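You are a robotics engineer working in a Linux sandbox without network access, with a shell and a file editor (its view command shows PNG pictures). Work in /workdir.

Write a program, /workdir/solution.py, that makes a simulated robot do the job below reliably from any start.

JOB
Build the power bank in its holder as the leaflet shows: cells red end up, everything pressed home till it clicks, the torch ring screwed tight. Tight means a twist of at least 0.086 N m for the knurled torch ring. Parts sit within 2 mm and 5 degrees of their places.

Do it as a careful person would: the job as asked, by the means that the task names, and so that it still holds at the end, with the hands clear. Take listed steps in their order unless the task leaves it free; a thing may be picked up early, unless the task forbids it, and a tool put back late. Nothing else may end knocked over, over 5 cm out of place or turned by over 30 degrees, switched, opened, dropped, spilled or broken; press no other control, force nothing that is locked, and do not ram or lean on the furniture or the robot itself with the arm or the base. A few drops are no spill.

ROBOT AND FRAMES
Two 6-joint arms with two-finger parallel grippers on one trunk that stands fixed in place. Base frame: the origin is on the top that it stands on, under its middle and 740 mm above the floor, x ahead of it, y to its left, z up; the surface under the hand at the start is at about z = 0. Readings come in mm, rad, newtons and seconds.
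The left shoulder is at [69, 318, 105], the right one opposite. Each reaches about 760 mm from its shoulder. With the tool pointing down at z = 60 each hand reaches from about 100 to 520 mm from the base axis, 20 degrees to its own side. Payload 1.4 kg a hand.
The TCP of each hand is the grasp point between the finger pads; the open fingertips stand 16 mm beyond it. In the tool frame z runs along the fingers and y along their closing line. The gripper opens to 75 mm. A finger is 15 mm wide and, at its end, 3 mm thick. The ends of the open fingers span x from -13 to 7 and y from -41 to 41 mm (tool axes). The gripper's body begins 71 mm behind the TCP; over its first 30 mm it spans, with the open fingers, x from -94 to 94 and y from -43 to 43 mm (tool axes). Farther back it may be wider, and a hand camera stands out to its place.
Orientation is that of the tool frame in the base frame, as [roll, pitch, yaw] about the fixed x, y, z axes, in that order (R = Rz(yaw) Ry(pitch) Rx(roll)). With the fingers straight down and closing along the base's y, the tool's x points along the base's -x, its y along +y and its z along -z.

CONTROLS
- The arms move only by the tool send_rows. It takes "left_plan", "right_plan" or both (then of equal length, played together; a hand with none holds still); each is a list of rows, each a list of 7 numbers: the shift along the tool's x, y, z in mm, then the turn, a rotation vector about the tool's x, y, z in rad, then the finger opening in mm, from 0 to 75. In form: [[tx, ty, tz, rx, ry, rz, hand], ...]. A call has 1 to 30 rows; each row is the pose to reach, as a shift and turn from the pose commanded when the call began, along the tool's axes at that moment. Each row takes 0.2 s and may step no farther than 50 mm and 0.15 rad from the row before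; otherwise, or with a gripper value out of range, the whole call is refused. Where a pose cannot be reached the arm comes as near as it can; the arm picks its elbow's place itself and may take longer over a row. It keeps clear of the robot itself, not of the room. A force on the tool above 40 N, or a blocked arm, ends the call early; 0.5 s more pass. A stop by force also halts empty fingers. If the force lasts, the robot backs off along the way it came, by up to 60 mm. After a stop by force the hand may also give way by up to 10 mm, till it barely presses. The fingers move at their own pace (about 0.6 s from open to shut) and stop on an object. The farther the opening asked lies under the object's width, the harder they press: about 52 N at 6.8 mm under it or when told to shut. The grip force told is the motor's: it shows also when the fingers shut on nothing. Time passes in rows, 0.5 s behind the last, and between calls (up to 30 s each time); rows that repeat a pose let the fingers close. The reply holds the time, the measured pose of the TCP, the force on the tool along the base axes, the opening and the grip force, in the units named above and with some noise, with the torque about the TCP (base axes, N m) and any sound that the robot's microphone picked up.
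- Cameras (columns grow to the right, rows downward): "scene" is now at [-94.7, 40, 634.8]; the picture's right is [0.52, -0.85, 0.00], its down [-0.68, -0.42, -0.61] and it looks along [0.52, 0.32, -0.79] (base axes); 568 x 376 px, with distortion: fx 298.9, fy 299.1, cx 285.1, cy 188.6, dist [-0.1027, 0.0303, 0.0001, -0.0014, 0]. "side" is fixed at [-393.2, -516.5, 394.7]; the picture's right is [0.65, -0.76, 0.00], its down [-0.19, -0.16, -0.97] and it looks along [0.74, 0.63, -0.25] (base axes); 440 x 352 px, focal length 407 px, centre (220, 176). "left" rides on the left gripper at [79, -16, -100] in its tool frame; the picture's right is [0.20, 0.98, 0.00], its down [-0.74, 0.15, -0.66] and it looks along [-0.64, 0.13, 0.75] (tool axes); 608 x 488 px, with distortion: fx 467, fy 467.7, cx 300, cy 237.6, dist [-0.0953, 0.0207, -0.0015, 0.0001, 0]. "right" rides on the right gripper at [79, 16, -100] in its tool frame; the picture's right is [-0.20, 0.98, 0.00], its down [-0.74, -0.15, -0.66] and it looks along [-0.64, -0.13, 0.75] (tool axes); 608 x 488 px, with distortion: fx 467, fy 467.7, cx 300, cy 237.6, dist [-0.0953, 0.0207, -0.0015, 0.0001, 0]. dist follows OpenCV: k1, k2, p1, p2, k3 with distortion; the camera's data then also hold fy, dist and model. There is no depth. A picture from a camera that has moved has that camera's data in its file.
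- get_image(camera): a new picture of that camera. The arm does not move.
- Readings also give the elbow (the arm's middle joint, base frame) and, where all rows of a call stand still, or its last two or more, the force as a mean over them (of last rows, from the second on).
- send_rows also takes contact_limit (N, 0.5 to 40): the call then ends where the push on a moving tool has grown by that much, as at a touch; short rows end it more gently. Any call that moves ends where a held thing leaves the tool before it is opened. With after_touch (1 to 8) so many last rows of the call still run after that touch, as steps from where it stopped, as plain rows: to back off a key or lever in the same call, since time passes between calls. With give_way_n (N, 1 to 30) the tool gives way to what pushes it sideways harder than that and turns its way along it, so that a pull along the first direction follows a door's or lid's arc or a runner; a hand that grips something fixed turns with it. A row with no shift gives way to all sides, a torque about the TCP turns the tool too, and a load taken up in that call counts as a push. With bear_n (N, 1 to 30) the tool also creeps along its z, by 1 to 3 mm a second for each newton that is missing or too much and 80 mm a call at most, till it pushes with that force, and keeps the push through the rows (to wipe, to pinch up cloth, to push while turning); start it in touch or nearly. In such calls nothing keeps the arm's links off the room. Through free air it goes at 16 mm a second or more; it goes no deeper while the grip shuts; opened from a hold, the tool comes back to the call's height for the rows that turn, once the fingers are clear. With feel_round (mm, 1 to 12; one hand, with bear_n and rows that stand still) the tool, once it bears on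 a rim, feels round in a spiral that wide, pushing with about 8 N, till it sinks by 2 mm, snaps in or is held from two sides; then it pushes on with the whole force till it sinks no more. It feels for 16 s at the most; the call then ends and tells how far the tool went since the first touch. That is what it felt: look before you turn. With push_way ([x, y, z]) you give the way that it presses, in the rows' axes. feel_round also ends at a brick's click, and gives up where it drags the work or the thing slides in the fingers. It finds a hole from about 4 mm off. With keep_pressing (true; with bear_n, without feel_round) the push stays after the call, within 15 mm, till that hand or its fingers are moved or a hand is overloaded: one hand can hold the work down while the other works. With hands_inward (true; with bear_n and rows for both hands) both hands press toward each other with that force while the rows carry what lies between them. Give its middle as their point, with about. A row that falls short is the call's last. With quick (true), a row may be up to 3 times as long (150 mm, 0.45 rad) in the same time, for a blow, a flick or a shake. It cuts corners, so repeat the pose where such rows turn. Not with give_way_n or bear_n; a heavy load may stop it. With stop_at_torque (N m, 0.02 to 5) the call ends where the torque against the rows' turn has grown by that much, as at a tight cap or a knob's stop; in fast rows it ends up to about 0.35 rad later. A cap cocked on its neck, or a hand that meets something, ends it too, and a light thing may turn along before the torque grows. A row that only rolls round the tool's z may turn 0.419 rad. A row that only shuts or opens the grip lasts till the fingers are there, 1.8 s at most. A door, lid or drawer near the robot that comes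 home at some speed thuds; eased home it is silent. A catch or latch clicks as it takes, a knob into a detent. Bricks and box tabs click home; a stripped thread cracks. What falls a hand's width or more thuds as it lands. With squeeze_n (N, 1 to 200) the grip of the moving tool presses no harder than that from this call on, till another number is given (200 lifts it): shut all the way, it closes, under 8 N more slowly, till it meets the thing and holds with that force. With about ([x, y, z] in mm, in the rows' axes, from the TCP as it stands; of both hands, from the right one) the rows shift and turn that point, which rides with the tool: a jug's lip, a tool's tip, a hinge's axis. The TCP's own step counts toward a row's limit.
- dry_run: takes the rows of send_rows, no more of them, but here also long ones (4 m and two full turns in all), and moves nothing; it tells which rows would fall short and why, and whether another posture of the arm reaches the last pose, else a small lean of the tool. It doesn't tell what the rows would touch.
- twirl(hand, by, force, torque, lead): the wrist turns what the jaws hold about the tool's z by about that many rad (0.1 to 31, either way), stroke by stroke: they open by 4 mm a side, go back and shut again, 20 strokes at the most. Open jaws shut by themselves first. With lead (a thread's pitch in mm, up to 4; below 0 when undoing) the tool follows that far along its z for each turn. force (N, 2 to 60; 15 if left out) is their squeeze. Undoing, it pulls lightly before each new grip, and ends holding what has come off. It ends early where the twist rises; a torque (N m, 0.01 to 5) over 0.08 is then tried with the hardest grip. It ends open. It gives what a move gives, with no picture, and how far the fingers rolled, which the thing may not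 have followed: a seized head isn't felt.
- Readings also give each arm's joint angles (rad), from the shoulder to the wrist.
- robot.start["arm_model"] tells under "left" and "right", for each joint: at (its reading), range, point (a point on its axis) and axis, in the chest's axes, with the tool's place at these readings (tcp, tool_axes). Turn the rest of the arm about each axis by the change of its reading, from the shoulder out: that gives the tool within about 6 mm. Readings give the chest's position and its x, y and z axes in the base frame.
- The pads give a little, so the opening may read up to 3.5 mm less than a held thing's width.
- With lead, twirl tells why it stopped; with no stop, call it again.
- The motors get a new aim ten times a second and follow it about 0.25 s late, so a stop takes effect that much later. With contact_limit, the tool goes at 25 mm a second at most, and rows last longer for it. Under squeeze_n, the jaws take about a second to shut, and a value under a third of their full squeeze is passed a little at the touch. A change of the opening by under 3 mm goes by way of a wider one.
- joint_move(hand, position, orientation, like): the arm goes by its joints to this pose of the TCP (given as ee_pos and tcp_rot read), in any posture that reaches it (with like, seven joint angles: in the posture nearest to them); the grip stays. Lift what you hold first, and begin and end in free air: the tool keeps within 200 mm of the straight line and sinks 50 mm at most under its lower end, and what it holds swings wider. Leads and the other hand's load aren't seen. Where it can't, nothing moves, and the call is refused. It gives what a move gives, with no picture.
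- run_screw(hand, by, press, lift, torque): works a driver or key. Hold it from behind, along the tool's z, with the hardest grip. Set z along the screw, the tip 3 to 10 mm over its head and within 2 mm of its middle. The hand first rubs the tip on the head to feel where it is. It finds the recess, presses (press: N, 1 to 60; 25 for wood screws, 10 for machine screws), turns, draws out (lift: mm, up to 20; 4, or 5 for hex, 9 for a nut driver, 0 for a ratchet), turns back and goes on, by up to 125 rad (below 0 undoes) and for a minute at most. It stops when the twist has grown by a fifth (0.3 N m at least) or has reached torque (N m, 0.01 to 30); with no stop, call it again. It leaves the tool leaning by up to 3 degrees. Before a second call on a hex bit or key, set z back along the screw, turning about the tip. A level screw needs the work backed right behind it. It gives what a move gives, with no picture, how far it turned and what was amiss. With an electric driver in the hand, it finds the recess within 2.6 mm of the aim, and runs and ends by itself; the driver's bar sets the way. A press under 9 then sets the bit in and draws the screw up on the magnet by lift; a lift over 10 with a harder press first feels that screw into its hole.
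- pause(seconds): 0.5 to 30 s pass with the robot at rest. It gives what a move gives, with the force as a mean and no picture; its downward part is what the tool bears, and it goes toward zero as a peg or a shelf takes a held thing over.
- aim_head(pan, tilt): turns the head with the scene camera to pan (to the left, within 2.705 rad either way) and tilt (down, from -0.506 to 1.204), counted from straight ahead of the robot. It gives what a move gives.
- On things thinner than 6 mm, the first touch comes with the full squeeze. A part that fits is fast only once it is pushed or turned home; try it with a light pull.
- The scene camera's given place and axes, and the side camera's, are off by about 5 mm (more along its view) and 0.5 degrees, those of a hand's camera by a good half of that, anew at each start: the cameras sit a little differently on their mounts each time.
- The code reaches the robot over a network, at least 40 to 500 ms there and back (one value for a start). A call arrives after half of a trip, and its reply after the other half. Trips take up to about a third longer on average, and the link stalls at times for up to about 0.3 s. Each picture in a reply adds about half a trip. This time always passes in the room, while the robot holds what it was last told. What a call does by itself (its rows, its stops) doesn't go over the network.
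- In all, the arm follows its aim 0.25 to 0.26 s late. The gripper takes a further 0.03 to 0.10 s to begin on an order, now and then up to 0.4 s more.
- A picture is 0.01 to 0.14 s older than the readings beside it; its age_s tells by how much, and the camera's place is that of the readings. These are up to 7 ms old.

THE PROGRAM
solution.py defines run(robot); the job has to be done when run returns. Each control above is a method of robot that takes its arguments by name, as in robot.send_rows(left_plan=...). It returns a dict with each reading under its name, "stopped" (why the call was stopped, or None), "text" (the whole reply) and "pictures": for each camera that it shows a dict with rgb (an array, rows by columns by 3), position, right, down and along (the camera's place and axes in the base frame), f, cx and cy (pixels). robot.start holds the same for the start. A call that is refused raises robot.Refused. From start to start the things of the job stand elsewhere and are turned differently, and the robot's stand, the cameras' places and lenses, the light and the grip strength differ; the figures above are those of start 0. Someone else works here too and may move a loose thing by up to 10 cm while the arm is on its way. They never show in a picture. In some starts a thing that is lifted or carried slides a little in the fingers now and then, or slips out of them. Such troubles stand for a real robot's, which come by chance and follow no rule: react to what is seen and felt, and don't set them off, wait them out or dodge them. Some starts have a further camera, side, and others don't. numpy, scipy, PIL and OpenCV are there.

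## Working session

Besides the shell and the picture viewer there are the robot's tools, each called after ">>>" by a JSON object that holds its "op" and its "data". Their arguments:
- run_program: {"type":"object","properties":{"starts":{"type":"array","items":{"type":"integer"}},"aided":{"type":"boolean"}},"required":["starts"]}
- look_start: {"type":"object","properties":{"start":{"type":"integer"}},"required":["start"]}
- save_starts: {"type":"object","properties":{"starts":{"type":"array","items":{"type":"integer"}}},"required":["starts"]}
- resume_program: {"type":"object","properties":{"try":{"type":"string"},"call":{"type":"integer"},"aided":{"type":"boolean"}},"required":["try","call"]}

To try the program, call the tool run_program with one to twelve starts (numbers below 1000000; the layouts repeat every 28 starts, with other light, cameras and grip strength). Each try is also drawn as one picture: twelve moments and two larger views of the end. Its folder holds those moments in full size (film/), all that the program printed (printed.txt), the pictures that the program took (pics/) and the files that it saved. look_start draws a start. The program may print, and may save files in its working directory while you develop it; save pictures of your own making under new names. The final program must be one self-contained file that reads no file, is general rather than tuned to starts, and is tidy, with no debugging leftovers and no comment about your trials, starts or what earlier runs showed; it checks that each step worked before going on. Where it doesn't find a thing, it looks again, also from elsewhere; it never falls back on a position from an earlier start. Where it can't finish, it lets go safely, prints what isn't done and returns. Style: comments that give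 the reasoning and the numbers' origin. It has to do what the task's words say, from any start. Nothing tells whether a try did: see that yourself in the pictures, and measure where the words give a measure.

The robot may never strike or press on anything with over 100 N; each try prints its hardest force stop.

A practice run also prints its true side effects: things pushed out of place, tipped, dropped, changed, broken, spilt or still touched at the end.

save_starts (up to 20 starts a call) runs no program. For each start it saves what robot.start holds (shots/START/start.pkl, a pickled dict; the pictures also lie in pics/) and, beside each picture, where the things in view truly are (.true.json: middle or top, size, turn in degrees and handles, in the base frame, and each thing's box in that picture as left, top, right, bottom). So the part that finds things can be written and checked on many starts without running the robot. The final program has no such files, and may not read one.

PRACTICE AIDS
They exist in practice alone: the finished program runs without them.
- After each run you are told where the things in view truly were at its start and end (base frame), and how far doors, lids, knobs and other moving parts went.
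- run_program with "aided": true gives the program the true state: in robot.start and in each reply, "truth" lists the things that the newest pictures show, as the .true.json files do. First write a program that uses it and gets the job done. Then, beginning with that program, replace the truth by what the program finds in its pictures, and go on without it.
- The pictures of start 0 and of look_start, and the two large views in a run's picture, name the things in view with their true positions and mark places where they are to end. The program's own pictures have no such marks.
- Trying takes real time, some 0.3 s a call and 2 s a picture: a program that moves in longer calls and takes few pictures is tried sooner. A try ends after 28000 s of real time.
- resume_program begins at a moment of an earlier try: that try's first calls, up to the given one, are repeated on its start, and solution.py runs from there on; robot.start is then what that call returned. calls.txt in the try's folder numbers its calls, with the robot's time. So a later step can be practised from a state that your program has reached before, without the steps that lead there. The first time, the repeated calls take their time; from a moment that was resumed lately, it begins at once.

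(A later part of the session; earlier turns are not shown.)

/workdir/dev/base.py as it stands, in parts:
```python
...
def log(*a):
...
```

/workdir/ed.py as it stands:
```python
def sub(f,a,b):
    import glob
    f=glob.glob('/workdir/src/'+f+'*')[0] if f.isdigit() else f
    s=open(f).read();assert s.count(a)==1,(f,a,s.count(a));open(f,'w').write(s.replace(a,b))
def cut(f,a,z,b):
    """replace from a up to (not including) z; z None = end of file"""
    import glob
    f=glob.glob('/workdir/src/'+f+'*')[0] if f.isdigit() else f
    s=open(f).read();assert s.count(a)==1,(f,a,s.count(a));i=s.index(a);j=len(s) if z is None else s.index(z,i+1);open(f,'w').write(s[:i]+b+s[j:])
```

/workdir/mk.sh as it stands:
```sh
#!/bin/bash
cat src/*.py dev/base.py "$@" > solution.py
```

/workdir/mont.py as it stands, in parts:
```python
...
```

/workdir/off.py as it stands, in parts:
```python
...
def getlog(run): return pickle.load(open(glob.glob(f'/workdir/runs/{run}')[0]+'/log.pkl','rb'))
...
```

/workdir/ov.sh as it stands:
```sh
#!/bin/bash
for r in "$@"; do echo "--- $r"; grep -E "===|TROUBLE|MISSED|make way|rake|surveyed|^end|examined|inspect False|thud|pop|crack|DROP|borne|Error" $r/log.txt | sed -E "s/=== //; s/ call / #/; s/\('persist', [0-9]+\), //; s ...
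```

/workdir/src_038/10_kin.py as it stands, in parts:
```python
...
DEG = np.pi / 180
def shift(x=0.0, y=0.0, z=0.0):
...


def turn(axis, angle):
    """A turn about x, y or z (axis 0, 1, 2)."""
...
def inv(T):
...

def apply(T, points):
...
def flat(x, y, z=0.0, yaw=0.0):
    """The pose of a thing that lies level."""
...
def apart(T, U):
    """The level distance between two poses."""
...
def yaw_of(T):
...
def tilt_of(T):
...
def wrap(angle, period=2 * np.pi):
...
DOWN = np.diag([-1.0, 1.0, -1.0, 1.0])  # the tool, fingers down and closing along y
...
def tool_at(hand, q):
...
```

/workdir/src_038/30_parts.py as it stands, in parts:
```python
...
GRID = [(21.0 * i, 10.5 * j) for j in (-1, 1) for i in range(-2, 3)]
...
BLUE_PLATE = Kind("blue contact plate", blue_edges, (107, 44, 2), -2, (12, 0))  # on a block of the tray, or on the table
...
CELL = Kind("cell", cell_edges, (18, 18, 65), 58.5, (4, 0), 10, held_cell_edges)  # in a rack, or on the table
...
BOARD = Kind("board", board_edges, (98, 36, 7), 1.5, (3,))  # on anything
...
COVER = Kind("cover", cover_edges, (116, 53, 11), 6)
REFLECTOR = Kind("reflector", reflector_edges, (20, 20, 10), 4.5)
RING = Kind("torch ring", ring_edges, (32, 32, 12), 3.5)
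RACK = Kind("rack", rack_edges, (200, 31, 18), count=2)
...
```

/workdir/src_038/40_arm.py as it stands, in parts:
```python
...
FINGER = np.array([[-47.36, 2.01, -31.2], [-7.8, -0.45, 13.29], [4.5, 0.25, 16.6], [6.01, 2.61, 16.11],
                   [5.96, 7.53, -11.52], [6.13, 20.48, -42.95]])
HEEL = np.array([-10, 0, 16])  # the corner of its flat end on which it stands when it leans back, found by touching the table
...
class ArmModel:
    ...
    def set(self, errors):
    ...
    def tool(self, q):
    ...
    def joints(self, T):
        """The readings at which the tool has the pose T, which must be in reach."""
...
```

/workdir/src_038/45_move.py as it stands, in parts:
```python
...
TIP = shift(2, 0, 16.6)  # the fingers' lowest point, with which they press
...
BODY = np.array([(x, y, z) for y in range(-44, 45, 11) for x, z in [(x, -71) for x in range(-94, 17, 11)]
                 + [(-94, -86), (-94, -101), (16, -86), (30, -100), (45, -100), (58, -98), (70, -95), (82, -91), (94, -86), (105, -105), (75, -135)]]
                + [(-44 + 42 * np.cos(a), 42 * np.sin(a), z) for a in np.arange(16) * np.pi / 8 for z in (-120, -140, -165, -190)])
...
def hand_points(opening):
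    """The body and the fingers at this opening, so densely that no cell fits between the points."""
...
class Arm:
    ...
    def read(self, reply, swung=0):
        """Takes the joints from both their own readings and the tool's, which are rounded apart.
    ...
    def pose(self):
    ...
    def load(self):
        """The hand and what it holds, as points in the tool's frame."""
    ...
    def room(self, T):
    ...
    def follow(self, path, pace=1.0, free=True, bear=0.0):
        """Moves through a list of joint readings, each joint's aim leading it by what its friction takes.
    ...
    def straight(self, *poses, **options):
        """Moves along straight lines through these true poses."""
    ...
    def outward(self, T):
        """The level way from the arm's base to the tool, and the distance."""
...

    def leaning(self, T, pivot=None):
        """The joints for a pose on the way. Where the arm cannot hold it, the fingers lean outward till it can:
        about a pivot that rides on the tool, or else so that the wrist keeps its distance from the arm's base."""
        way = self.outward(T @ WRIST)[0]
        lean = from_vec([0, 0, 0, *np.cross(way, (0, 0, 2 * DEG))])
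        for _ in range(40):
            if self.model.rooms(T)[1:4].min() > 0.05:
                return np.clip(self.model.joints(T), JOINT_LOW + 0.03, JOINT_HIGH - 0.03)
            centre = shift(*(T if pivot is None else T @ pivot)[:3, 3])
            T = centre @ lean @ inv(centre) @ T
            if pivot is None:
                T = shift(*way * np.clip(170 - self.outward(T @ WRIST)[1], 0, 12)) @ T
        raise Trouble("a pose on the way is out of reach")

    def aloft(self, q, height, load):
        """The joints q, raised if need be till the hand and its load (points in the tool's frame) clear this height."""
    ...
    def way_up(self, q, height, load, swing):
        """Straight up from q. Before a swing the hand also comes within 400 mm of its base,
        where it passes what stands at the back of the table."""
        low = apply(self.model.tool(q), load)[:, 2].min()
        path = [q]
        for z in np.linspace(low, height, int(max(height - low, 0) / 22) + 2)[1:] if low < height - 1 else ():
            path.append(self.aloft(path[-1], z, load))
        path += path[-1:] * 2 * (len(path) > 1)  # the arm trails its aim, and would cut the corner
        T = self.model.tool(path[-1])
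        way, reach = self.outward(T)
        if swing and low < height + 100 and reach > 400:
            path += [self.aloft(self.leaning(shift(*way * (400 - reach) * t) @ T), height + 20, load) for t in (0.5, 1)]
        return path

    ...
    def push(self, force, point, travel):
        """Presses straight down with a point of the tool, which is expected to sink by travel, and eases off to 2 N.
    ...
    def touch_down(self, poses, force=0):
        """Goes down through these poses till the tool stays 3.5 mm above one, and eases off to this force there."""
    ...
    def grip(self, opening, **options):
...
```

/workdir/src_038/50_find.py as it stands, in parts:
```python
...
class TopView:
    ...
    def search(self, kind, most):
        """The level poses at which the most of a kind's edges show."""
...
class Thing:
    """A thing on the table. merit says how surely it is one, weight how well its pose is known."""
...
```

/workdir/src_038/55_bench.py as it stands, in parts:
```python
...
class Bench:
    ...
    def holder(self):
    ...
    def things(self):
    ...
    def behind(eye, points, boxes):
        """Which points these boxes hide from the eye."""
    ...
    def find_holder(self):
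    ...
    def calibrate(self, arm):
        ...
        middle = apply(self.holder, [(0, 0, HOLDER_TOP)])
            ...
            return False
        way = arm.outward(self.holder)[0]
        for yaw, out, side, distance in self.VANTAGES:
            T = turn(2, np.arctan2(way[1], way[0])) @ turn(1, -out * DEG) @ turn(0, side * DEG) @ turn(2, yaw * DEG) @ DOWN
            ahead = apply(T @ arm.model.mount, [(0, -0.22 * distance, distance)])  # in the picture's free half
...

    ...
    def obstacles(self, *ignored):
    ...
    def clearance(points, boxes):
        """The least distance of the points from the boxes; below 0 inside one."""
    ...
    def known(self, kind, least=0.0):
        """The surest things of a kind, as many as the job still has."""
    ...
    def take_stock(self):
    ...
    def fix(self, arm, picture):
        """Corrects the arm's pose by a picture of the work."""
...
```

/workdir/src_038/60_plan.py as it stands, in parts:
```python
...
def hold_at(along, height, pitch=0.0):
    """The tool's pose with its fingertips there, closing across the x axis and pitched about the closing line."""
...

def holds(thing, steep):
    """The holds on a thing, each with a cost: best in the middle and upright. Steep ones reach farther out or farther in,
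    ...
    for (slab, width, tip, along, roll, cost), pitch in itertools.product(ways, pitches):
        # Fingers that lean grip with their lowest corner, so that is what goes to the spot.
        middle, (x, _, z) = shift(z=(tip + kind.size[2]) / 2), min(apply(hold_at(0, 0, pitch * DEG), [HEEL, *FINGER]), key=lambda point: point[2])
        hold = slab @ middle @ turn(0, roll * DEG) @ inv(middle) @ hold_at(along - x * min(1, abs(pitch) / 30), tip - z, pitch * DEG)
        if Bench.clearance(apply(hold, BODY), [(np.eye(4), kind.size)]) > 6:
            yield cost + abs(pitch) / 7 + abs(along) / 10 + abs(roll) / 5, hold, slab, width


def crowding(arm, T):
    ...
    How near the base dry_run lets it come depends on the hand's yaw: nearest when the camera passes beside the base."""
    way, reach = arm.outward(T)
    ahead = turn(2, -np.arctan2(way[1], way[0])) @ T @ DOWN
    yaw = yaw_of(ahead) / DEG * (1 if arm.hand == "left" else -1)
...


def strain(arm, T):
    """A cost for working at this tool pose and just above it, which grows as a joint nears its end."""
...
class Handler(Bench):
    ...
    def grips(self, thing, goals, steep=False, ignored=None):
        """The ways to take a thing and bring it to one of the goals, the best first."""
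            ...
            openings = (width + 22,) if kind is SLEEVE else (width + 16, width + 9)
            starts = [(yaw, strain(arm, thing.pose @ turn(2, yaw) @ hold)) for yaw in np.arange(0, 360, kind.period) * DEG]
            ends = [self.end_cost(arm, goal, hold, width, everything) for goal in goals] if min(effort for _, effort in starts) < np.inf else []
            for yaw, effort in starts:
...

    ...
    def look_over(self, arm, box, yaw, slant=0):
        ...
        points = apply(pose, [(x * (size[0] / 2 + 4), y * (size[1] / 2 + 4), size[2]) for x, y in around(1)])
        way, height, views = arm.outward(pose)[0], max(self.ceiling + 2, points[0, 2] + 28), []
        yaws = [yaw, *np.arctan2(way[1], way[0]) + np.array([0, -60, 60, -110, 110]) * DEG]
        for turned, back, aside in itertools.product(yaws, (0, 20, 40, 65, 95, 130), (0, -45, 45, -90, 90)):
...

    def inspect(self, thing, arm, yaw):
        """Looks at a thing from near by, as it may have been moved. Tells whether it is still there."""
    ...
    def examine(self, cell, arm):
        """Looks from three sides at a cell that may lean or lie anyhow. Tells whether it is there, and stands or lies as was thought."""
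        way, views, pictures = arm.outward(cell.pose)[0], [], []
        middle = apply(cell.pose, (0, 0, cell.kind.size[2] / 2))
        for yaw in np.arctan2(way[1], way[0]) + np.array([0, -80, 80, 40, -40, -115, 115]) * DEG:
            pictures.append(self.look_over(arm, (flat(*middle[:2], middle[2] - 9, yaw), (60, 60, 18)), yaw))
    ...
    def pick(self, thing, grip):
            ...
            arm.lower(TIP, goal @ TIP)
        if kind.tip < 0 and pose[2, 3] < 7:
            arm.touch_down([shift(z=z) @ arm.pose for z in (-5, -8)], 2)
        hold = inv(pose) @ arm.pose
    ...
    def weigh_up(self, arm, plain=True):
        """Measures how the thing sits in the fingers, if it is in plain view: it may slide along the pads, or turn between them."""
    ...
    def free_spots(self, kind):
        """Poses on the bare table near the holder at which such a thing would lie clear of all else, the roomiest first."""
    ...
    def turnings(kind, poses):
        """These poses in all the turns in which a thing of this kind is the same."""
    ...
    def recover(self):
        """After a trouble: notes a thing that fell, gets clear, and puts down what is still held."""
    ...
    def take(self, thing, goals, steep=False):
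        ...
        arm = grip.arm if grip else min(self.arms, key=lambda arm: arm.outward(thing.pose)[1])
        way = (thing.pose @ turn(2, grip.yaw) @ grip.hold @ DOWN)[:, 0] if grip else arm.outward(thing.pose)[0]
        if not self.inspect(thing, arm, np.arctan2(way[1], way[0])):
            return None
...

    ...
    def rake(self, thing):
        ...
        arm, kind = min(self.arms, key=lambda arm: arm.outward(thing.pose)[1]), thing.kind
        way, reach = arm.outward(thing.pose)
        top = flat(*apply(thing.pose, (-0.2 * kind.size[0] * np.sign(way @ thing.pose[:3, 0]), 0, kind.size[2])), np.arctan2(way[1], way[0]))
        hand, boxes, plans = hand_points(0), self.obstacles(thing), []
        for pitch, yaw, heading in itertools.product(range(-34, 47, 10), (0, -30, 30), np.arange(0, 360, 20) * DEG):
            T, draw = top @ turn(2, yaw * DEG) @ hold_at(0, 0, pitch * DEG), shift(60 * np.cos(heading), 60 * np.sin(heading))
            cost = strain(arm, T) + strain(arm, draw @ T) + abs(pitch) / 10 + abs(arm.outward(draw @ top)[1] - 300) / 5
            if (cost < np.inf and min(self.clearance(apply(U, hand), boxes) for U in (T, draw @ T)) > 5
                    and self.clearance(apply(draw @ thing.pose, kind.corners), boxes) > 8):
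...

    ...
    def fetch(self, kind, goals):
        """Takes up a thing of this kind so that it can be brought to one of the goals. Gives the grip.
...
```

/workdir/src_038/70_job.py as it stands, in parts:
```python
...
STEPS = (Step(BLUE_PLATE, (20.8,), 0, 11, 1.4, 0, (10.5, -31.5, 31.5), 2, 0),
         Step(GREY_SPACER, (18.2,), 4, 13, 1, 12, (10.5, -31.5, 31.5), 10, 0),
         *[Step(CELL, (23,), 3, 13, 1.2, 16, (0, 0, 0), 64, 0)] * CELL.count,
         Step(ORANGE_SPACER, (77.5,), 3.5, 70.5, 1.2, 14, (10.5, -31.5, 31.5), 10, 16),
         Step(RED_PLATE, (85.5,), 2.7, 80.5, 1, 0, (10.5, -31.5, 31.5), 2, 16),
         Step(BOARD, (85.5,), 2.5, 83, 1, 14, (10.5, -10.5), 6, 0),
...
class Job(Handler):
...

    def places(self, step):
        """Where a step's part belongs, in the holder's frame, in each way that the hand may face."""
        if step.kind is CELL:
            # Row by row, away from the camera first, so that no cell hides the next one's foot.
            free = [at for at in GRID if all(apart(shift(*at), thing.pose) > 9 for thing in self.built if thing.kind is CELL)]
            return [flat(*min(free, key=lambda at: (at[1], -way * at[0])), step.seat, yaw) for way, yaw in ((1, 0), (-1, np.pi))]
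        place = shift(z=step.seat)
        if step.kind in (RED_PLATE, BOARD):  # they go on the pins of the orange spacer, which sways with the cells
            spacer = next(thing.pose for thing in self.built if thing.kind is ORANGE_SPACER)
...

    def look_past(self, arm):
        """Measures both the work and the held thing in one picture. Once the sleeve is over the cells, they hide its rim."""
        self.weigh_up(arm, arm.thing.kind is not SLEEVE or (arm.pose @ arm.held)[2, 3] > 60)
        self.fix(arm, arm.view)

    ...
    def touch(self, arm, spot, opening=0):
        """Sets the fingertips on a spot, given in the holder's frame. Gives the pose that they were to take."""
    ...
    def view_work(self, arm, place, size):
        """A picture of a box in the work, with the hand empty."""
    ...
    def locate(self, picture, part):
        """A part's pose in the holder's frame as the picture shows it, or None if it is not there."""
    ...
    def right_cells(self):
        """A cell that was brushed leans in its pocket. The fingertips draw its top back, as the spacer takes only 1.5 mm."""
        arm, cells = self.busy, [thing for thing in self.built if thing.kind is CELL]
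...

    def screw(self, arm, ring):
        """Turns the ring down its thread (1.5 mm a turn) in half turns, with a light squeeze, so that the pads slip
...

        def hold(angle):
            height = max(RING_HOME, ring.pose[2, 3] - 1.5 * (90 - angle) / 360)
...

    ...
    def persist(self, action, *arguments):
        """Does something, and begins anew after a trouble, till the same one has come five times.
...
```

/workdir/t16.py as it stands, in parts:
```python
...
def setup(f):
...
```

View /workdir/v/a.png

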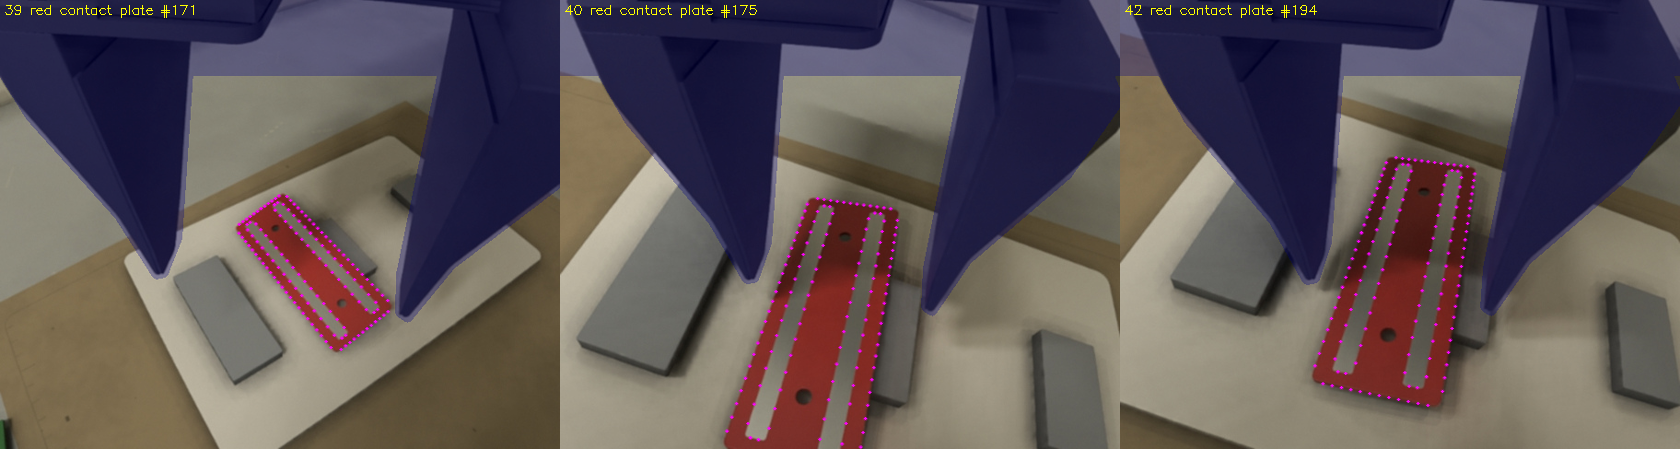

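```bash
cd /workdir && cat > e.py <<'E'
from ed import *
sub('60','''        if kind.tip < 0 and pose[2, 3] < 7:
            arm.touch_down(''','''        if kind.tip < 0 and (pose[2, 3] < 7 or tilt_of(pose) > 6 * DEG):  # off its block, the fingertips must be right down beside it
            arm.grip(grip.width + 5)
            arm.touch_down(''')
sub('60','''def holds(thing, steep):''','''def corner_at(along, height, pitch):
    """As hold_at, for the lowest corner of the fingers, with which they grip or touch when they lean."""
    x, _, z = min(apply(hold_at(0, 0, pitch), [HEEL, *FINGER]), key=lambda point: point[2])
    return hold_at(along - x * min(1, abs(pitch) / (30 * DEG)), height - z, pitch)


def holds(thing, steep):''')
cut('60','''        # Fingers that lean grip with''','''        if Bench.clearance(apply(hold, BODY)''','''        middle = shift(z=(tip + kind.size[2]) / 2)
        hold = slab @ middle @ turn(0, roll * DEG) @ inv(middle) @ corner_at(along, tip, pitch * DEG)
''')
sub('60','''            starts = [(yaw, strain(arm, thing.pose @ turn(2, yaw) @ hold)) for yaw in np.arange(0, 360, kind.period) * DEG]
''','''            yaws = np.arange(0, 360, kind.period) * DEG + kind.round * (arm.bearing(thing.pose) - yaw_of(thing.pose))
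            starts = [(yaw, strain(arm, thing.pose @ turn(2, yaw) @ hold)) for yaw in yaws]
''')
sub('45','''    def leaning(self, T, pivot=None):''','''    def bearing(self, T):
        """The yaw of that way."""
        return np.arctan2(*self.outward(T)[0][1::-1])

    def leaning(self, T, pivot=None):''')
sub('45','''        """Straight up from q. Before a swing the hand also comes within 400 mm of its base,
        where it passes what stands at the back of the table."""''','''        """Straight up from q, or slanting outward from under the arm's shoulder. Before a swing the hand also comes
        within 400 mm of its base, where it passes what stands at the back of the table."""''')
sub('45','''            path.append(self.aloft(path[-1], z, load))
''','''            T = self.model.tool(path[-1])
            way, reach = self.outward(T)
            path.append(self.aloft(self.leaning(shift(*way * 12) @ T) if reach < 108 else path[-1], z, load))
''')
cut('60','''        way, reach = arm.outward(thing.pose)
        top = flat(''','''            cost = strain(arm, T) + strain(arm, draw @ T)''','''        way, reach = arm.outward(thing.pose)
        end = (way if kind.round else thing.pose[:3, 0] * np.sign(way @ thing.pose[:3, 0])) * np.sign(300 - reach)  # the easier one to reach
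        top = flat(*thing.top[:3, 3] + 0.2 * kind.size[0] * end, arm.bearing(thing.pose))
        hand, boxes, plans = hand_points(0), self.obstacles(thing), []
        for pitch, yaw, heading in itertools.product(range(-44, 47, 10), (0, -30, 30), np.arange(0, 360, 20) * DEG):
            T, draw = top @ turn(2, yaw * DEG) @ corner_at(0, 0, pitch * DEG), shift(60 * np.cos(heading), 60 * np.sin(heading))
''')
import re
for f in ('55','60','70'):
    import glob
    p=glob.glob(f'src/{f}*')[0];print(p,[l.strip() for l in open(p) if 'arctan2(way' in l])
cut('70','''            # Row by row, away from''','''        place = shift(z=step.seat)''','''            # Row by row, away from the camera first, so that no cell hides the next one's foot.
            # So each arm keeps to one way: the one for which it turns its wrist less.
            free = [at for at in GRID if all(apart(shift(*at), thing.pose) > 9 for thing in self.built if thing.kind is CELL)]
            return [flat(*min(free, key=lambda at: (at[1], -way * at[0])), step.seat, np.arccos(way)) for way in self.facings]
''')
sub('70','''            # So each arm keeps to one way: the one for which it turns its wrist less.
''','')
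sub('70','''    def places(self, step):''','''    @functools.cached_property
    def facings(self):
        """The ways along the holder (1, -1 or both) in which the hands face with the least turn of their wrists."""
        return {1 if arm.outward(self.holder)[0] @ self.holder[:3, 0] > 0 else -1 for arm in self.arms}

    def places(self, step):''')
cut('70','''        """Measures both the work and the held thing''','''        self.fix(arm, arm.view)''','''        """Measures the work, and in the same picture the held thing unless the cells hide its lower end."""
        T = inv(self.holder) @ arm.pose
        cells = [thing.box for thing in self.built if thing.kind is CELL]
        self.weigh_up(arm, not self.behind((T @ arm.model.mount)[:3, 3], [(T @ arm.held)[:3, 3]], cells)[0])
''')
cut('70','''        """A cell that was brushed leans''','''    def screw(''','''        """A cell's top has a millimetre of play, but one that was brushed may lean farther, and the spacer takes only 1.5 mm.
        The fingertips draw it back, aiming a little beyond, as the soft wrist gives way."""
        arm, cells = self.busy, [thing for thing in self.built if thing.kind is CELL]
        for _ in range(5):
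            picture = self.view_work(arm, np.eye(4), (102, 39, 77))
            tops = [(cell.pose, self.locate(picture, cell)) for cell in cells]
            leaning = [(place, seen) for place, seen in tops if seen is not None and apart(place, seen) > 1.6]
            for place, seen in sorted(leaning, key=lambda pair: -apart(*pair)):
                self.touch(arm, seen[:3, 3] + (0, 0, 64))
                start, way = arm.pose @ TIP, (self.holder @ (place - seen))[:3, 3] * (1, 1, 0)
                for beyond in (1.5, 3):
                    short = way - (arm.pose @ TIP - start)[:3, 3] * (1, 1, 0)
                    log("  drag", way, short)  #D
                    if short @ way > np.linalg.norm(way):
                        arm.straight(shift(*short * (1 + beyond / np.linalg.norm(short))) @ arm.pose, pace=0.1, free=False, bear=5)
                arm.push(1, TIP, 0)
            if not leaning:
                break

''')
E
python e.py; for r in runs/03[1-8]*; do grep -h "measure cell" $r/log.txt | head -10 | python -c "
import sys,re,numpy as np
v=[np.hypot(*map(float,re.findall(r'-?[0-9.]+',l)[1:3])) for l in sys.stdin]
if v: print('$r',np.round(v,1))"; done
```

```text
src/55_bench.py ['T = turn(2, np.arctan2(way[1], way[0])) @ turn(1, -out * DEG) @ turn(0, side * DEG) @ turn(2, yaw * DEG) @ DOWN']
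src/60_plan.py ['ahead = turn(2, -np.arctan2(way[1], way[0])) @ T @ DOWN', 'yaws = [yaw, *np.arctan2(way[1], way[0]) + np.array([0, -60, 60, -110, 110]) * DEG]', 'for yaw in np.arctan2(way[1], way[0]) + np.array([0, -80, 80, 40, -40, -115, 115]) * DEG:', 'if not self.inspect(thing, arm, np.arctan2(way[1], way[0])):']
src/70_job.py ['return flat(*(self.holder @ ring.pose)[:2, 3], height, np.arctan2(way[1], way[0]) + angle * DEG) @ hold_at(0, RING.tip + 1)']
runs/032_start0 [0.7 0.4 0.7 0.4 0.2 0.2 0.3 0.4 0.2 0.2]
runs/032_start24 [0.5 0.3 0.4 0.2 0.6 0.6 0.4 0.4 0.4 0.7]
runs/032_start38 [0.3 0.5 0.5 0.6 0.3 0.3 0.4 0.4 0.8 0.5]
runs/033_start38 [1.  0.7 1.  0.8 0.9 0.5 0.5 0.5 0.7 0.5]
runs/033_start44 [8.7 0.  5.8 0. ]
runs/038_start13 [1.5 1.3 0.9 0.6 1.9 0.8 0.4 0.5 0.8 4. ]
runs/038_start16 [0.6 0.8 0.1 5.4 0.6 1.  0.4 0.9 0.7 1.4]
runs/038_start6 [2.8 0.3 0.1 0.  0.3 0.1 0.1 0.6 0.6 0.5]
```

```bash
cd /workdir && cat > e.py <<'E'
from ed import *
sub('55','T = turn(2, np.arctan2(way[1], way[0])) @ turn(1,','T = turn(2, arm.bearing(self.holder)) @ turn(1,')
sub('60','''    way, reach = arm.outward(T)
    ahead = turn(2, -np.arctan2(way[1], way[0])) @ T @ DOWN''','''    reach, ahead = arm.outward(T)[1], turn(2, -arm.bearing(T)) @ T @ DOWN''')
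sub('60','''        way, height, views = arm.outward(pose)[0], max(self.ceiling + 2, points[0, 2] + 28), []
        yaws = [yaw, *np.arctan2(way[1], way[0]) + np''','''        height, views = max(self.ceiling + 2, points[0, 2] + 28), []
        yaws = [yaw, *arm.bearing(pose) + np''')
sub('60','''        way, views, pictures = arm.outward(cell.pose)[0], [], []
        middle = apply(cell.pose, (0, 0, cell.kind.size[2] / 2))
        for yaw in np.arctan2(way[1], way[0]) + np''','''        middle, views, pictures = apply(cell.pose, (0, 0, cell.kind.size[2] / 2)), [], []
        for yaw in arm.bearing(cell.pose) + np''')
sub('60','''        way = (thing.pose @ turn(2, grip.yaw) @ grip.hold @ DOWN)[:, 0] if grip else arm.outward(thing.pose)[0]
        if not self.inspect(thing, arm, np.arctan2(way[1], way[0])):''','''        if not self.inspect(thing, arm, yaw_of(thing.pose @ turn(2, grip.yaw) @ grip.hold @ DOWN) if grip else arm.bearing(thing.pose)):''')
sub('70','''        way = arm.outward(self.holder)[0]

        def hold(angle):''','''        def hold(angle):''')
sub('70','height, np.arctan2(way[1], way[0]) + angle','height, arm.bearing(self.holder) + angle')
E
python e.py; for r in 6 16; do awk '/=== orange/,/=== red/' runs/038_start$r/log.txt | grep -E "drag|measure cell" | tr -s ' ' | awk '/drag/ || ($4!="" && ($4 ~ /[2-9]\./ || $5 ~ /[2-9]\./|| $6 ~ /[2-9]\./))'; done; awk '/=== cell t 316/,/=== cell t 596/' runs/038_start6/log.txt | grep -E "===|entered|pushed|pressed" | tr -s ' '; awk '/=== red/,/=== board/' runs/038_start6/log.txt | grep -E "entered|fix|measure" | tr -s ' ';  awk '/=== orange/,/=== red/' runs/038_start6/log.txt | tail -3
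```

```text
 measure cell 0.75 [ 0.5 -2.75 -0.01 0.01 0. 0. ] 
 drag [-2.75 -0.5 0. ] [-2.75 -0.5 0. ]
 drag [-2.75 -0.5 0. ] [ 0.79 -0.85 0. ]
 measure cell 0.97 [ 0.56 -5.37 0. 0.02 -0.01 0. ] 
 drag [-5.37 -0.52 -0. ] [-5.37 -0.52 -0. ]
 drag [-5.37 -0.52 -0. ] [-1.71 0.04 0. ]
 drag [-5.37 -0.52 -0. ] [ 0.35 -0.07 0. ]
 drag [-1.04 -0.93 -0. ] [-1.04 -0.93 -0. ]
 drag [-1.04 -0.93 -0. ] [-0.63 -0.49 0. ]
 drag [-1.04 -0.93 -0. ] [0.36 0.43 0. ]
=== cell t 316.1 call 189
 entered [-0.01 -0.37 -1.86 -0.18 -0.26 0.09] False
 pushed 16 [-0.2 -0.25 -0.16 -0.24 -0.34 0.06] True
=== cell t 344.8 call 210
 entered [-0.15 -0.25 -2.02 0.71 0.3 0.02] False
 pushed 16 [ 0.09 0.07 -0.18 0.77 0.22 0.04] True
=== cell t 382.3 call 235
 entered [-1.06 0.08 -2.25 0.73 0.39 0.05] False
 pushed 16 [-0.91 -0.54 0.27 0.59 0.39 0.04] True
=== cell t 418.2 call 259
 entered [-0.53 0.65 -2.34 0.8 0.33 0.08] False
 pushed 16 [-1.14 0.56 -0.03 0.8 0.49 0.05] True
=== cell t 455.7 call 284
 entered [-0.36 0.3 -2.59 0.48 0.43 0.13] False
 pushed 16 [-0.5 0.33 -0.1 0.49 0.46 0.18] True
=== cell t 492.0 call 309
 entered [-0.09 -0.55 -2.85 0.35 -0.05 0.28] False
 pressed [41.57 10.39 84.52] to [40.96 11.21 77.72] True
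=== cell t 542.2 call 342
 entered [-0.36 0.49 -2.49 0.06 0.08 0.19] False
 pressed [21.62 10.08 84.15] to [20.94 10.21 77.53] True
=== cell t 596.2 call 378
 fix 0.99 154 [ 1.38 -1. -0.44 0.09 -0.37 0.2 ] sd [0.19 0.11 0.1 ]
 fix 0.74 43 [ 0.82 0.19 -0.74 0.02 -0.18 0.02] sd [0.4 0.08 0.36]
 entered [-0.01 0.18 0.25 0.13 -0.72 0.14] False
 fix 0.72 43 [ 0.39 -0.03 1.08 -0.14 -0.06 -0.11] sd [0.35 0.07 0.24]
 entered [ 1.17 1.09 -1.03 0.17 -0.21 0.1 ] False
 fix 0.79 45 [ 0.51 0.05 0.06 0.01 -0.08 -0.01] sd [0.39 0.07 0.29]
 entered [ 1.52 0.83 -0.95 0.15 -0.28 0.11] False
 fix 0.8 33 [-0.31 0.72 0.46 -0.03 0.02 -0.1 ] sd [0.39 0.08 0.25]
 fix 0.8 40 [-1.23 -0.22 -0.82 -0.14 -0.51 -0.26] sd [0.24 0.07 0.23]
 entered [ 0.23 0.04 -1.93 -0.2 -1.36 -0.08] False
 fix 0.92 143 [ 0.29 -0.75 -0.12 -0.12 0.19 0.19] sd [0.13 0.05 0.15]
 measure red contact plate 0.99 [-0.61 -0.08 0.54 -0.4 0.4 0.08] [([315.0, -70.0, 81.0], -90.0, 0)]
 fix 0.89 95 [-0.57  0.1   0.17 -0.06 -0.05  0.04] sd [0.1  0.05 0.22]
 measure orange cell spacer 1.0 [-0.21  0.21  0.15  0.2   0.28  0.08] [([315.0, -70.0, 78.0], -90.0, 0)]
=== red contact plate t 813.6 call 520
```

```bash
cd /workdir && cat > dev/near.py <<'E'
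CAP=480
def main(robot):
    j=Job(robot);j.find_holder();j.take_stock();pickle.dump((j.holder, [(t.kind.name, t.pose) for t in j.things]), open('things.pkl', 'wb'))
    G=lambda s:[j.holder@p for p in j.turnings(s.kind,[shift(z=s.entries[0])])]
    def attempt(name,f,*a):
        log('===',name,'t',max(a.reply['clock'] for a in j.arms),'call',robot.n)
        try: j.persist(f,*a)
        except (Trouble,robot.Refused): log('TROUBLE: GAVE UP');j.recover()
    def cycle(s): j.fetch(s.kind,G(s));j.recover()
    def drop(s):
        arm=j.fetch(s.kind,G(s)).arm;T=arm.pose@arm.held;way=T[:3,1]*np.sign(T[:3,1]@(blue-T[:3,3]))
        arm.follow([arm.leaning(shift(*22*way)@shift(z=-10)@arm.pose)],0.3);log('DROP');arm.grip(arm.girth+6);arm.grip(0);j.recover()
    blue=j.known(BLUE_PLATE)[0].pose[:3,3];refl=j.known(REFLECTOR)[0]
    if refl.pose[1,3]<325:
        attempt('board',j.shift_aside,j.known(BOARD)[0],None)
        if not np.allclose(robot.start['left_ee_pos'],POS13,atol=0.5): attempt('look',j.inspect,refl,j.arms[0],0.6);attempt('rake',j.rake,refl)
        attempt('refl',cycle,STEPS[-2])
    else:
        attempt('refl',cycle,STEPS[-2])
    attempt('red drop',drop,STEPS[-6]);attempt('red',cycle,STEPS[-6])
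E
python - <<'E' >> dev/near.py
import pickle
print('POS13=',list(map(float,pickle.load(open('shots/13/start.pkl','rb'))['left_ee_pos'])))
E
tail -1 dev/near.py; ./mk.sh dev/near.py; python t51.py; python t16.py runs/038_start6/things.pkl runs/038_start16/things.pkl
```

```text
POS13= [398.7, 294.8, 114.4]
11 p-10 y39 true r 75 nominal r 77 z 5 yaw 27 pitch 7 side 4
16 p-10 y54 true r 76 nominal r 77 z 6 yaw 41 pitch 5 side 5
7 p-30 y39 true r 70 nominal r 69 z 5 yaw 29 pitch 24 side 13
8 p-20 y39 true r 72 nominal r 73 z 5 yaw 28 pitch 15 side 8
11 p-10 y39 true r 75 nominal r 77 z 5 yaw 27 pitch 7 side 4
12 p-40 y54 true r 72 nominal r 69 z 5 yaw 44 pitch 26 side 24
12 p-30 y24 true r 69 nominal r 68 z 5 yaw 14 pitch 27 side 6
13 p-20 y24 true r 72 nominal r 72 z 5 yaw 13 pitch 17 side 4
13 p-30 y54 true r 72 nominal r 70 z 5 yaw 44 pitch 19 side 18
14 p-20 y54 true r 74 nominal r 73 z 5 yaw 42 pitch 13 side 12
14 p-40 y39 true r 71 nominal r 68 z 4 yaw 29 pitch 32 side 16
15 p-40 y54 true r 72 nominal r 69 z 5 yaw 44 pitch 26 side 24
/038_start6/things [316. -70.] 9 blu:4r/p20 gre:1r cel:1r cel:1r cel:1r cel:1r cel:0r cel:1r cel:1r cel:1r cel:2r cel:3r/p20 ora:1r red:6l/p20 boa:8r/p20 sle:3r/p0 cov:6r/p0 ref:1r tor:1r
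038_start16/things [216. 331.] 14 blu:0l gre:0l cel:0l cel:0l cel:1l cel:1l cel:1l cel:1l cel:2l cel:3l/p10 cel:3l/p0 cel:4l/p-10 ora:1l red:1l BOA(453,662;136) spots 20 9l/p0 SLE(531,5;97) spots 20 10l/p0 cov:2l ref:2l tor:2l
```

>>> {"op": "run_program", "data": {"starts": [13,41,15], "aided": true}}

```text
start 13: the program ran to its end; ended at 517 s after 744 calls; force stops 0; side effects: none; picture: runs/040_start13/film.png
truly, at the start (base frame, mm): blue contact plate middle [317.0, 662.0, 13.0], turned -98.0 degrees; red contact plate middle [390.0, 649.0, 13.0], turned -102.0 degrees; torch reflector middle [139.0, 318.0, 5.0], turned -35.0 degrees; grey cell spacer middle [171.0, 622.0, 5.0], turned -135.0 degrees; lithium cell middle [278.0, 345.0, 33.0], turned -162.0 degrees; lithium cell middle [232.0, 225.0, 37.0], turned -48.0 degrees; lithium cell middle [228.0, 185.0, 37.0], turned -1.0 degrees; lithium cell middle [224.0, 145.0, 37.0], turned 46.0 degrees; lithium cell middle [421.0, 82.0, 33.0], turned 54.0 degrees; lithium cell middle [395.0, 490.0, 33.0], turned 36.0 degrees; lithium cell middle [412.0, 338.0, 33.0], turned 97.0 degrees; lithium cell middle [315.0, 213.0, 37.0], turned 107.0 degrees; lithium cell middle [321.0, 173.0, 37.0], turned 154.0 degrees; lithium cell middle [327.0, 133.0, 37.0], turned -159.0 degrees; orange cell spacer middle [416.0, 185.0, 8.0], turned 124.0 degrees; power bank board middle [166.0, 401.0, 7.0], turned -33.0 degrees
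truly, at the end (base frame, mm): blue contact plate middle [317.0, 662.0, 13.0], turned -98.0 degrees; red contact plate middle [390.0, 649.0, 13.0], turned -102.0 degrees; torch reflector middle [138.0, 318.0, 5.0], turned -36.0 degrees; grey cell spacer middle [171.0, 622.0, 5.0], turned -135.0 degrees; lithium cell middle [278.0, 345.0, 33.0], turned -162.0 degrees; lithium cell middle [232.0, 225.0, 37.0], turned -48.0 degrees; lithium cell middle [228.0, 185.0, 37.0], turned -1.0 degrees; lithium cell middle [224.0, 145.0, 37.0], turned 46.0 degrees; lithium cell middle [421.0, 82.0, 33.0], turned 54.0 degrees; lithium cell middle [395.0, 490.0, 33.0], turned 36.0 degrees; lithium cell middle [412.0, 338.0, 33.0], turned 97.0 degrees; lithium cell middle [315.0, 213.0, 37.0], turned 107.0 degrees; lithium cell middle [321.0, 173.0, 37.0], turned 154.0 degrees; lithium cell middle [327.0, 133.0, 37.0], turned -159.0 degrees; orange cell spacer middle [416.0, 185.0, 8.0], turned 124.0 degrees; power bank board middle [217.0, 509.0, 7.0], turned 90.0 degrees
^^^^^^^^^^^^^^^^^^^^^^^^^^
  File "solution.py", line 819, in send
    reply = self.robot.send_rows(**plan, **options)
  File "solution.py", line 2290, in f
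    if r.get('clock',0)>CAP: raise RuntimeError('time cap')
                             ^^^^^^^^^^^^^^^^^^^^^^^^^^^^^^
RuntimeError: time cap

start 41: the program ran to its end; ended at 546 s after 1055 calls; force stops 0; side effects: none; picture: runs/040_start41/film.png
truly, at the start (base frame, mm): blue contact plate middle [317.0, 662.0, 13.0], turned -98.0 degrees; red contact plate middle [390.0, 649.0, 13.0], turned -102.0 degrees; torch reflector middle [139.0, 318.0, 5.0], turned -35.0 degrees; grey cell spacer middle [171.0, 622.0, 5.0], turned -135.0 degrees; lithium cell middle [278.0, 345.0, 33.0], turned -162.0 degrees; lithium cell middle [232.0, 225.0, 37.0], turned -48.0 degrees; lithium cell middle [228.0, 185.0, 37.0], turned -1.0 degrees; lithium cell middle [224.0, 145.0, 37.0], turned 46.0 degrees; lithium cell middle [421.0, 82.0, 33.0], turned 54.0 degrees; lithium cell middle [395.0, 490.0, 33.0], turned 36.0 degrees; lithium cell middle [412.0, 338.0, 33.0], turned 97.0 degrees; lithium cell middle [315.0, 213.0, 37.0], turned 107.0 degrees; lithium cell middle [321.0, 173.0, 37.0], turned 154.0 degrees; lithium cell middle [327.0, 133.0, 37.0], turned -159.0 degrees; orange cell spacer middle [416.0, 185.0, 8.0], turned 124.0 degrees; power bank board middle [166.0, 401.0, 7.0], turned -33.0 degrees
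truly, at the end (base frame, mm): blue contact plate middle [317.0, 662.0, 13.0], turned -98.0 degrees; red contact plate middle [390.0, 649.0, 13.0], turned -102.0 degrees; torch reflector middle [134.0, 316.0, 5.0], turned -35.0 degrees; grey cell spacer middle [171.0, 622.0, 5.0], turned -135.0 degrees; lithium cell middle [278.0, 345.0, 33.0], turned -162.0 degrees; lithium cell middle [232.0, 225.0, 37.0], turned -48.0 degrees; lithium cell middle [228.0, 185.0, 37.0], turned -1.0 degrees; lithium cell middle [224.0, 145.0, 37.0], turned 46.0 degrees; lithium cell middle [421.0, 82.0, 33.0], turned 54.0 degrees; lithium cell middle [395.0, 490.0, 33.0], turned 36.0 degrees; lithium cell middle [412.0, 338.0, 33.0], turned 97.0 degrees; lithium cell middle [315.0, 213.0, 37.0], turned 107.0 degrees; lithium cell middle [321.0, 173.0, 37.0], turned 154.0 degrees; lithium cell middle [327.0, 133.0, 37.0], turned -159.0 degrees; orange cell spacer middle [416.0, 185.0, 8.0], turned 124.0 degrees; power bank board middle [217.0, 509.0, 7.0], turned 90.0 degrees
^^^^^^^^^^^^^^^^^^^^^^^^^^
  File "solution.py", line 819, in send
    reply = self.robot.send_rows(**plan, **options)
  File "solution.py", line 2290, in f
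    if r.get('clock',0)>CAP: raise RuntimeError('time cap')
                             ^^^^^^^^^^^^^^^^^^^^^^^^^^^^^^
RuntimeError: time cap

start 15: the program ran to its end; ended at 353 s after 288 calls; force stops 0; side effects: none; picture: runs/040_start15/film.png
truly, at the start (base frame, mm): blue contact plate middle [374.0, 591.0, 13.0], turned -80.0 degrees; red contact plate middle [447.0, 601.0, 13.0], turned -84.0 degrees; torch reflector middle [145.0, 340.0, 5.0], turned 33.0 degrees; grey cell spacer middle [182.0, 700.0, 5.0], turned -47.0 degrees; lithium cell middle [283.0, 299.0, 37.0], turned -93.0 degrees; lithium cell middle [281.0, 259.0, 37.0], turned -46.0 degrees; lithium cell middle [278.0, 219.0, 37.0], turned 1.0 degrees; lithium cell middle [276.0, 179.0, 37.0], turned 48.0 degrees; lithium cell middle [147.0, 92.0, 33.0], turned 1.0 degrees; lithium cell middle [448.0, 317.0, 33.0], turned -138.0 degrees; lithium cell middle [406.0, 293.0, 33.0], turned -106.0 degrees; lithium cell middle [353.0, 180.0, 37.0], turned 96.0 degrees; lithium cell middle [352.0, 140.0, 37.0], turned 143.0 degrees; lithium cell middle [350.0, 100.0, 37.0], turned -170.0 degrees; orange cell spacer middle [189.0, 457.0, 8.0], turned -168.0 degrees; power bank board middle [521.0, 612.0, 16.0], turned -80.0 degrees
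truly, at the end (base frame, mm): blue contact plate middle [374.0, 591.0, 13.0], turned -80.0 degrees; red contact plate middle [425.0, 598.0, 11.0], turned -80.0 degrees; torch reflector middle [394.0, 391.0, 5.0], turned -70.0 degrees; grey cell spacer middle [182.0, 700.0, 5.0], turned -47.0 degrees; lithium cell middle [283.0, 299.0, 37.0], turned -93.0 degrees; lithium cell middle [281.0, 259.0, 37.0], turned -46.0 degrees; lithium cell middle [278.0, 219.0, 37.0], turned 1.0 degrees; lithium cell middle [276.0, 179.0, 37.0], turned 48.0 degrees; lithium cell middle [147.0, 92.0, 33.0], turned 1.0 degrees; lithium cell middle [448.0, 317.0, 33.0], turned -138.0 degrees; lithium cell middle [406.0, 293.0, 33.0], turned -106.0 degrees; lithium cell middle [353.0, 180.0, 37.0], turned 96.0 degrees; lithium cell middle [352.0, 140.0, 37.0], turned 143.0 degrees; lithium cell middle [350.0, 100.0, 37.0], turned -170.0 degrees; orange cell spacer middle [189.0, 457.0, 8.0], turned -168.0 degrees; power bank board middle [521.0, 612.0, 16.0], turned -80.0 degrees
```

```bash
cd /workdir; ./ov.sh runs/040* | cut -c1-1500
```

```text
--- runs/040_start13
 surveyed [1, 1, 1, 1, 1, 1, 1, 2, 11, 0, 1, 1]|board t 162 #89|refl t 219 #113| make way reflector| rake reflector [ 142.87 314.96 27.27 50.35 -138.43 15.39] [45.96 38.57]| inspect False [184.33 352.35 -1.58 -0.35 0.31 -0. ] moved [0. 0. 0.] things 22| make way reflector| rake reflector [ 142.18 316.16 27.16 51.47 -138.08 15.74] [45.96 38.57]| if not self.rakething:| File "solution.py", line 1890, in rake| if r.getclock,0>CAP: raise RuntimeErrortime cap|RuntimeError: time cap|end 744 calls 800 s, cpu 95|
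--- runs/040_start15
 surveyed [1, 1, 1, 1, 1, 1, 1, 2, 10, 0, 1, 1]|refl t 161 #102| make way reflector|red drop t 260 #251|DROP|red t 287 #268| make way red|TROUBLE the red cannot be gripped where it lies | make way red|TROUBLE the red cannot be gripped where it lies | make way red|TROUBLE the red cannot be gripped where it lies | make way red|TROUBLE the red cannot be gripped where it lies | make way red|TROUBLE the red cannot be gripped where it lies |TROUBLE: GAVE UP|end 288 calls 544 s, cpu 106|
--- runs/040_start41
 surveyed [1, 1, 1, 1, 1, 1, 1, 2, 11, 0, 1, 1]|board t 143 #86|refl t 193 #108| make way reflector| rake reflector [ 142.77 317.81 27.49 52.69 -137.69 16.11] [45.96 38.57]| inspect False [184.26 355.04 -1.37 -0.43 0.36 -0. ] moved [0. 0. 0.] things 22| make way reflector| rake reflector [ 140.2 317.39 27.72 52.78 -137.66 16.14] [45.96 38.57]| inspect False [181.65 354.59 -1.13 -0.58 0.59 -0. ] moved [0. 0. 0.] things 22| make way reflector|TROUBLE the reflector cannot be gripped where it lies | if r.getclock,0>CAP: raise RuntimeErrortime cap|RuntimeError: time cap|end 1055 calls 982 s, cpu 121|
```

```bash
cd /workdir && awk '/make way reflector/,0' runs/040_start13/log.txt | sed -E "s/\{'left hand would fall short': \"//; s/the arm would meet the robot's body/body/; s/; (no clear|another).*//; s/dry_run//; s/, /,/g" | cut -c1-110 | head -8; cat > t51.py <<'E'
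from t16 import *
import re
for run in sys.argv[1:]:
  b=setup(f'runs/{run}/things.pkl');arm=b.arms[0]
  arm.model.set(np.array(re.search(r'errors left \[(.*?)\]',open(f'runs/{run}/log.txt').read())[1].split(),float)*arm.model.SIGMA)
  th=b.known(REFLECTOR)[0];b.known(BOARD)[0].pose=flat(217,509,0,90*DEG)
  for real in (0,1):
   if real: b.seen=[t for t in b.seen if t.kind in(RACK,RING,REFLECTOR)];b.built=[Thing(COVER,shift(z=88))]
   print(run,real)
   for g in b.grips(th,b.turnings(REFLECTOR,b.free_spots(REFLECTOR)[:5]),True)[:4]:
    T=th.pose@turn(2,g.yaw)@g.hold;N=tool_at('left',arm.joints(T));w,r=arm.outward(N@shift(z=16.6));A=turn(2,-np.arctan2(w[1],w[0]))@N@DOWN
    print(f"{g.cost:.0f} p{np.arctan2(g.hold[0,2],-g.hold[2,2])/DEG:.0f} y{wrap(g.yaw)/DEG:.0f} true r {arm.outward(T@shift(z=16.6))[1]:.0f} nominal r {r:.0f} z {(N@shift(z=16.6))[2,3]:.0f} yaw {yaw_of(A)/DEG:.0f} gap {b.clearance(apply(T,hand_points(36)),b.obstacles(th)):.0f} room {arm.room(T):.2f}")
E
python t51.py 040_start13 040_start41;python - <<'E'
from off import *
import re
for run in ('040_start13','040_start41'):
  L,V=getlog(run)
  for l in L:
    if l[0]>115 and 'follow' in l[3] and l[3]['left_grip_width']<2:
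        f=l[3]['follow'];print(l[0],apply(tool_at('left',f[0]),HEEL),apply(tool_at('left',f[1]),HEEL),l[3]['left_ft_force'])
E
```

```text
 make way reflector
   # 204  row 13,14,16,17 (row 13: body; short by 5.0 mm and 0.0 rad
   # 205  row 12,13,14,15,16,17 (row 12: body; short by 19.0 mm and 0.0 rad
   # 206  row 17,18 (row 17: body; short by 13.0 mm and 0.0 rad
   # 207  row 11,12,13,14,15,16,17 (row 11: body; short by 7.0 mm and 0.0 rad
   # 208  row 13,14,15,16,17,18,19,20 (row 13: body; short by 5.0 mm and 0.0 rad
   # 209  row 11,22,23,24,25,26,27,28,29 (row 11: body; short by 3.0 mm and 0.0 rad
   # 210  row 13,14,15,16,17,18,19,20 (row 13: body; short by 7.0 mm and 0.0 rad
040_start13 0
7 p-30 y38 true r 70 nominal r 70 z 5 yaw 29 gap 9 room 0.37
8 p-20 y38 true r 72 nominal r 74 z 5 yaw 28 gap 13 room 0.42
9 p-40 y38 true r 71 nominal r 69 z 5 yaw 29 gap 10 room 0.32
10 p-30 y38 true r 70 nominal r 70 z 5 yaw 29 gap 9 room 0.37
040_start13 1
7 p-30 y38 true r 70 nominal r 70 z 5 yaw 29 gap 11 room 0.37
8 p-20 y38 true r 72 nominal r 74 z 5 yaw 28 gap 13 room 0.42
10 p-10 y38 true r 75 nominal r 78 z 6 yaw 27 gap 16 room 0.45
12 p-30 y23 true r 69 nominal r 69 z 5 yaw 14 gap 16 room 0.37
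040_start41 0
8 p-30 y41 true r 69 nominal r 67 z 4 yaw 31 gap 10 room 0.37
8 p-20 y41 true r 71 nominal r 71 z 4 yaw 29 gap 12 room 0.42
10 p-40 y41 true r 69 nominal r 66 z 3 yaw 30 gap 12 room 0.32
10 p-30 y41 true r 69 nominal r 67 z 4 yaw 31 gap 10 room 0.37
040_start41 1
7 p-30 y41 true r 69 nominal r 67 z 4 yaw 31 gap 10 room 0.37
8 p-20 y41 true r 71 nominal r 71 z 4 yaw 29 gap 12 room 0.42
10 p-40 y41 true r 69 nominal r 66 z 3 yaw 30 gap 7 room 0.32
10 p-30 y41 true r 69 nominal r 67 z 4 yaw 31 gap 10 room 0.37
442 [139.56 322.61  17.47] [137.77 320.34  18.23] [0.0, -0.4, 1.3]
443 [139.58 322.71   0.43] [142.6  324.61   3.87] [3.2, 2.2, 9.1]
444 [185.31 361.35   0.34] [188.89 363.75  -4.81] [-4.2, -2.3, 0.4]
439 [139.91 321.94  17.52] [140.13 320.57  17.35] [2.9, 0.2, 0.7]
440 [140.05 322.07   0.41] [142.28 324.18   3.83] [3.1, 1.3, 6.9]
441 [185.49 360.93   0.51] [188.5  364.96  -5.48] [-1.8, -2.3, 0.4]
734 [137.32 321.57  17.74] [137.85 322.2   18.15] [-0.4, -0.6, 0.7]
735 [137.46 321.7    0.63] [141.32 323.43   2.71] [3.2, 3.4, 6.4]
736 [182.91 360.55   0.74] [188.26 365.98  -5.43] [-1.1, -1.9, 1.1]
```

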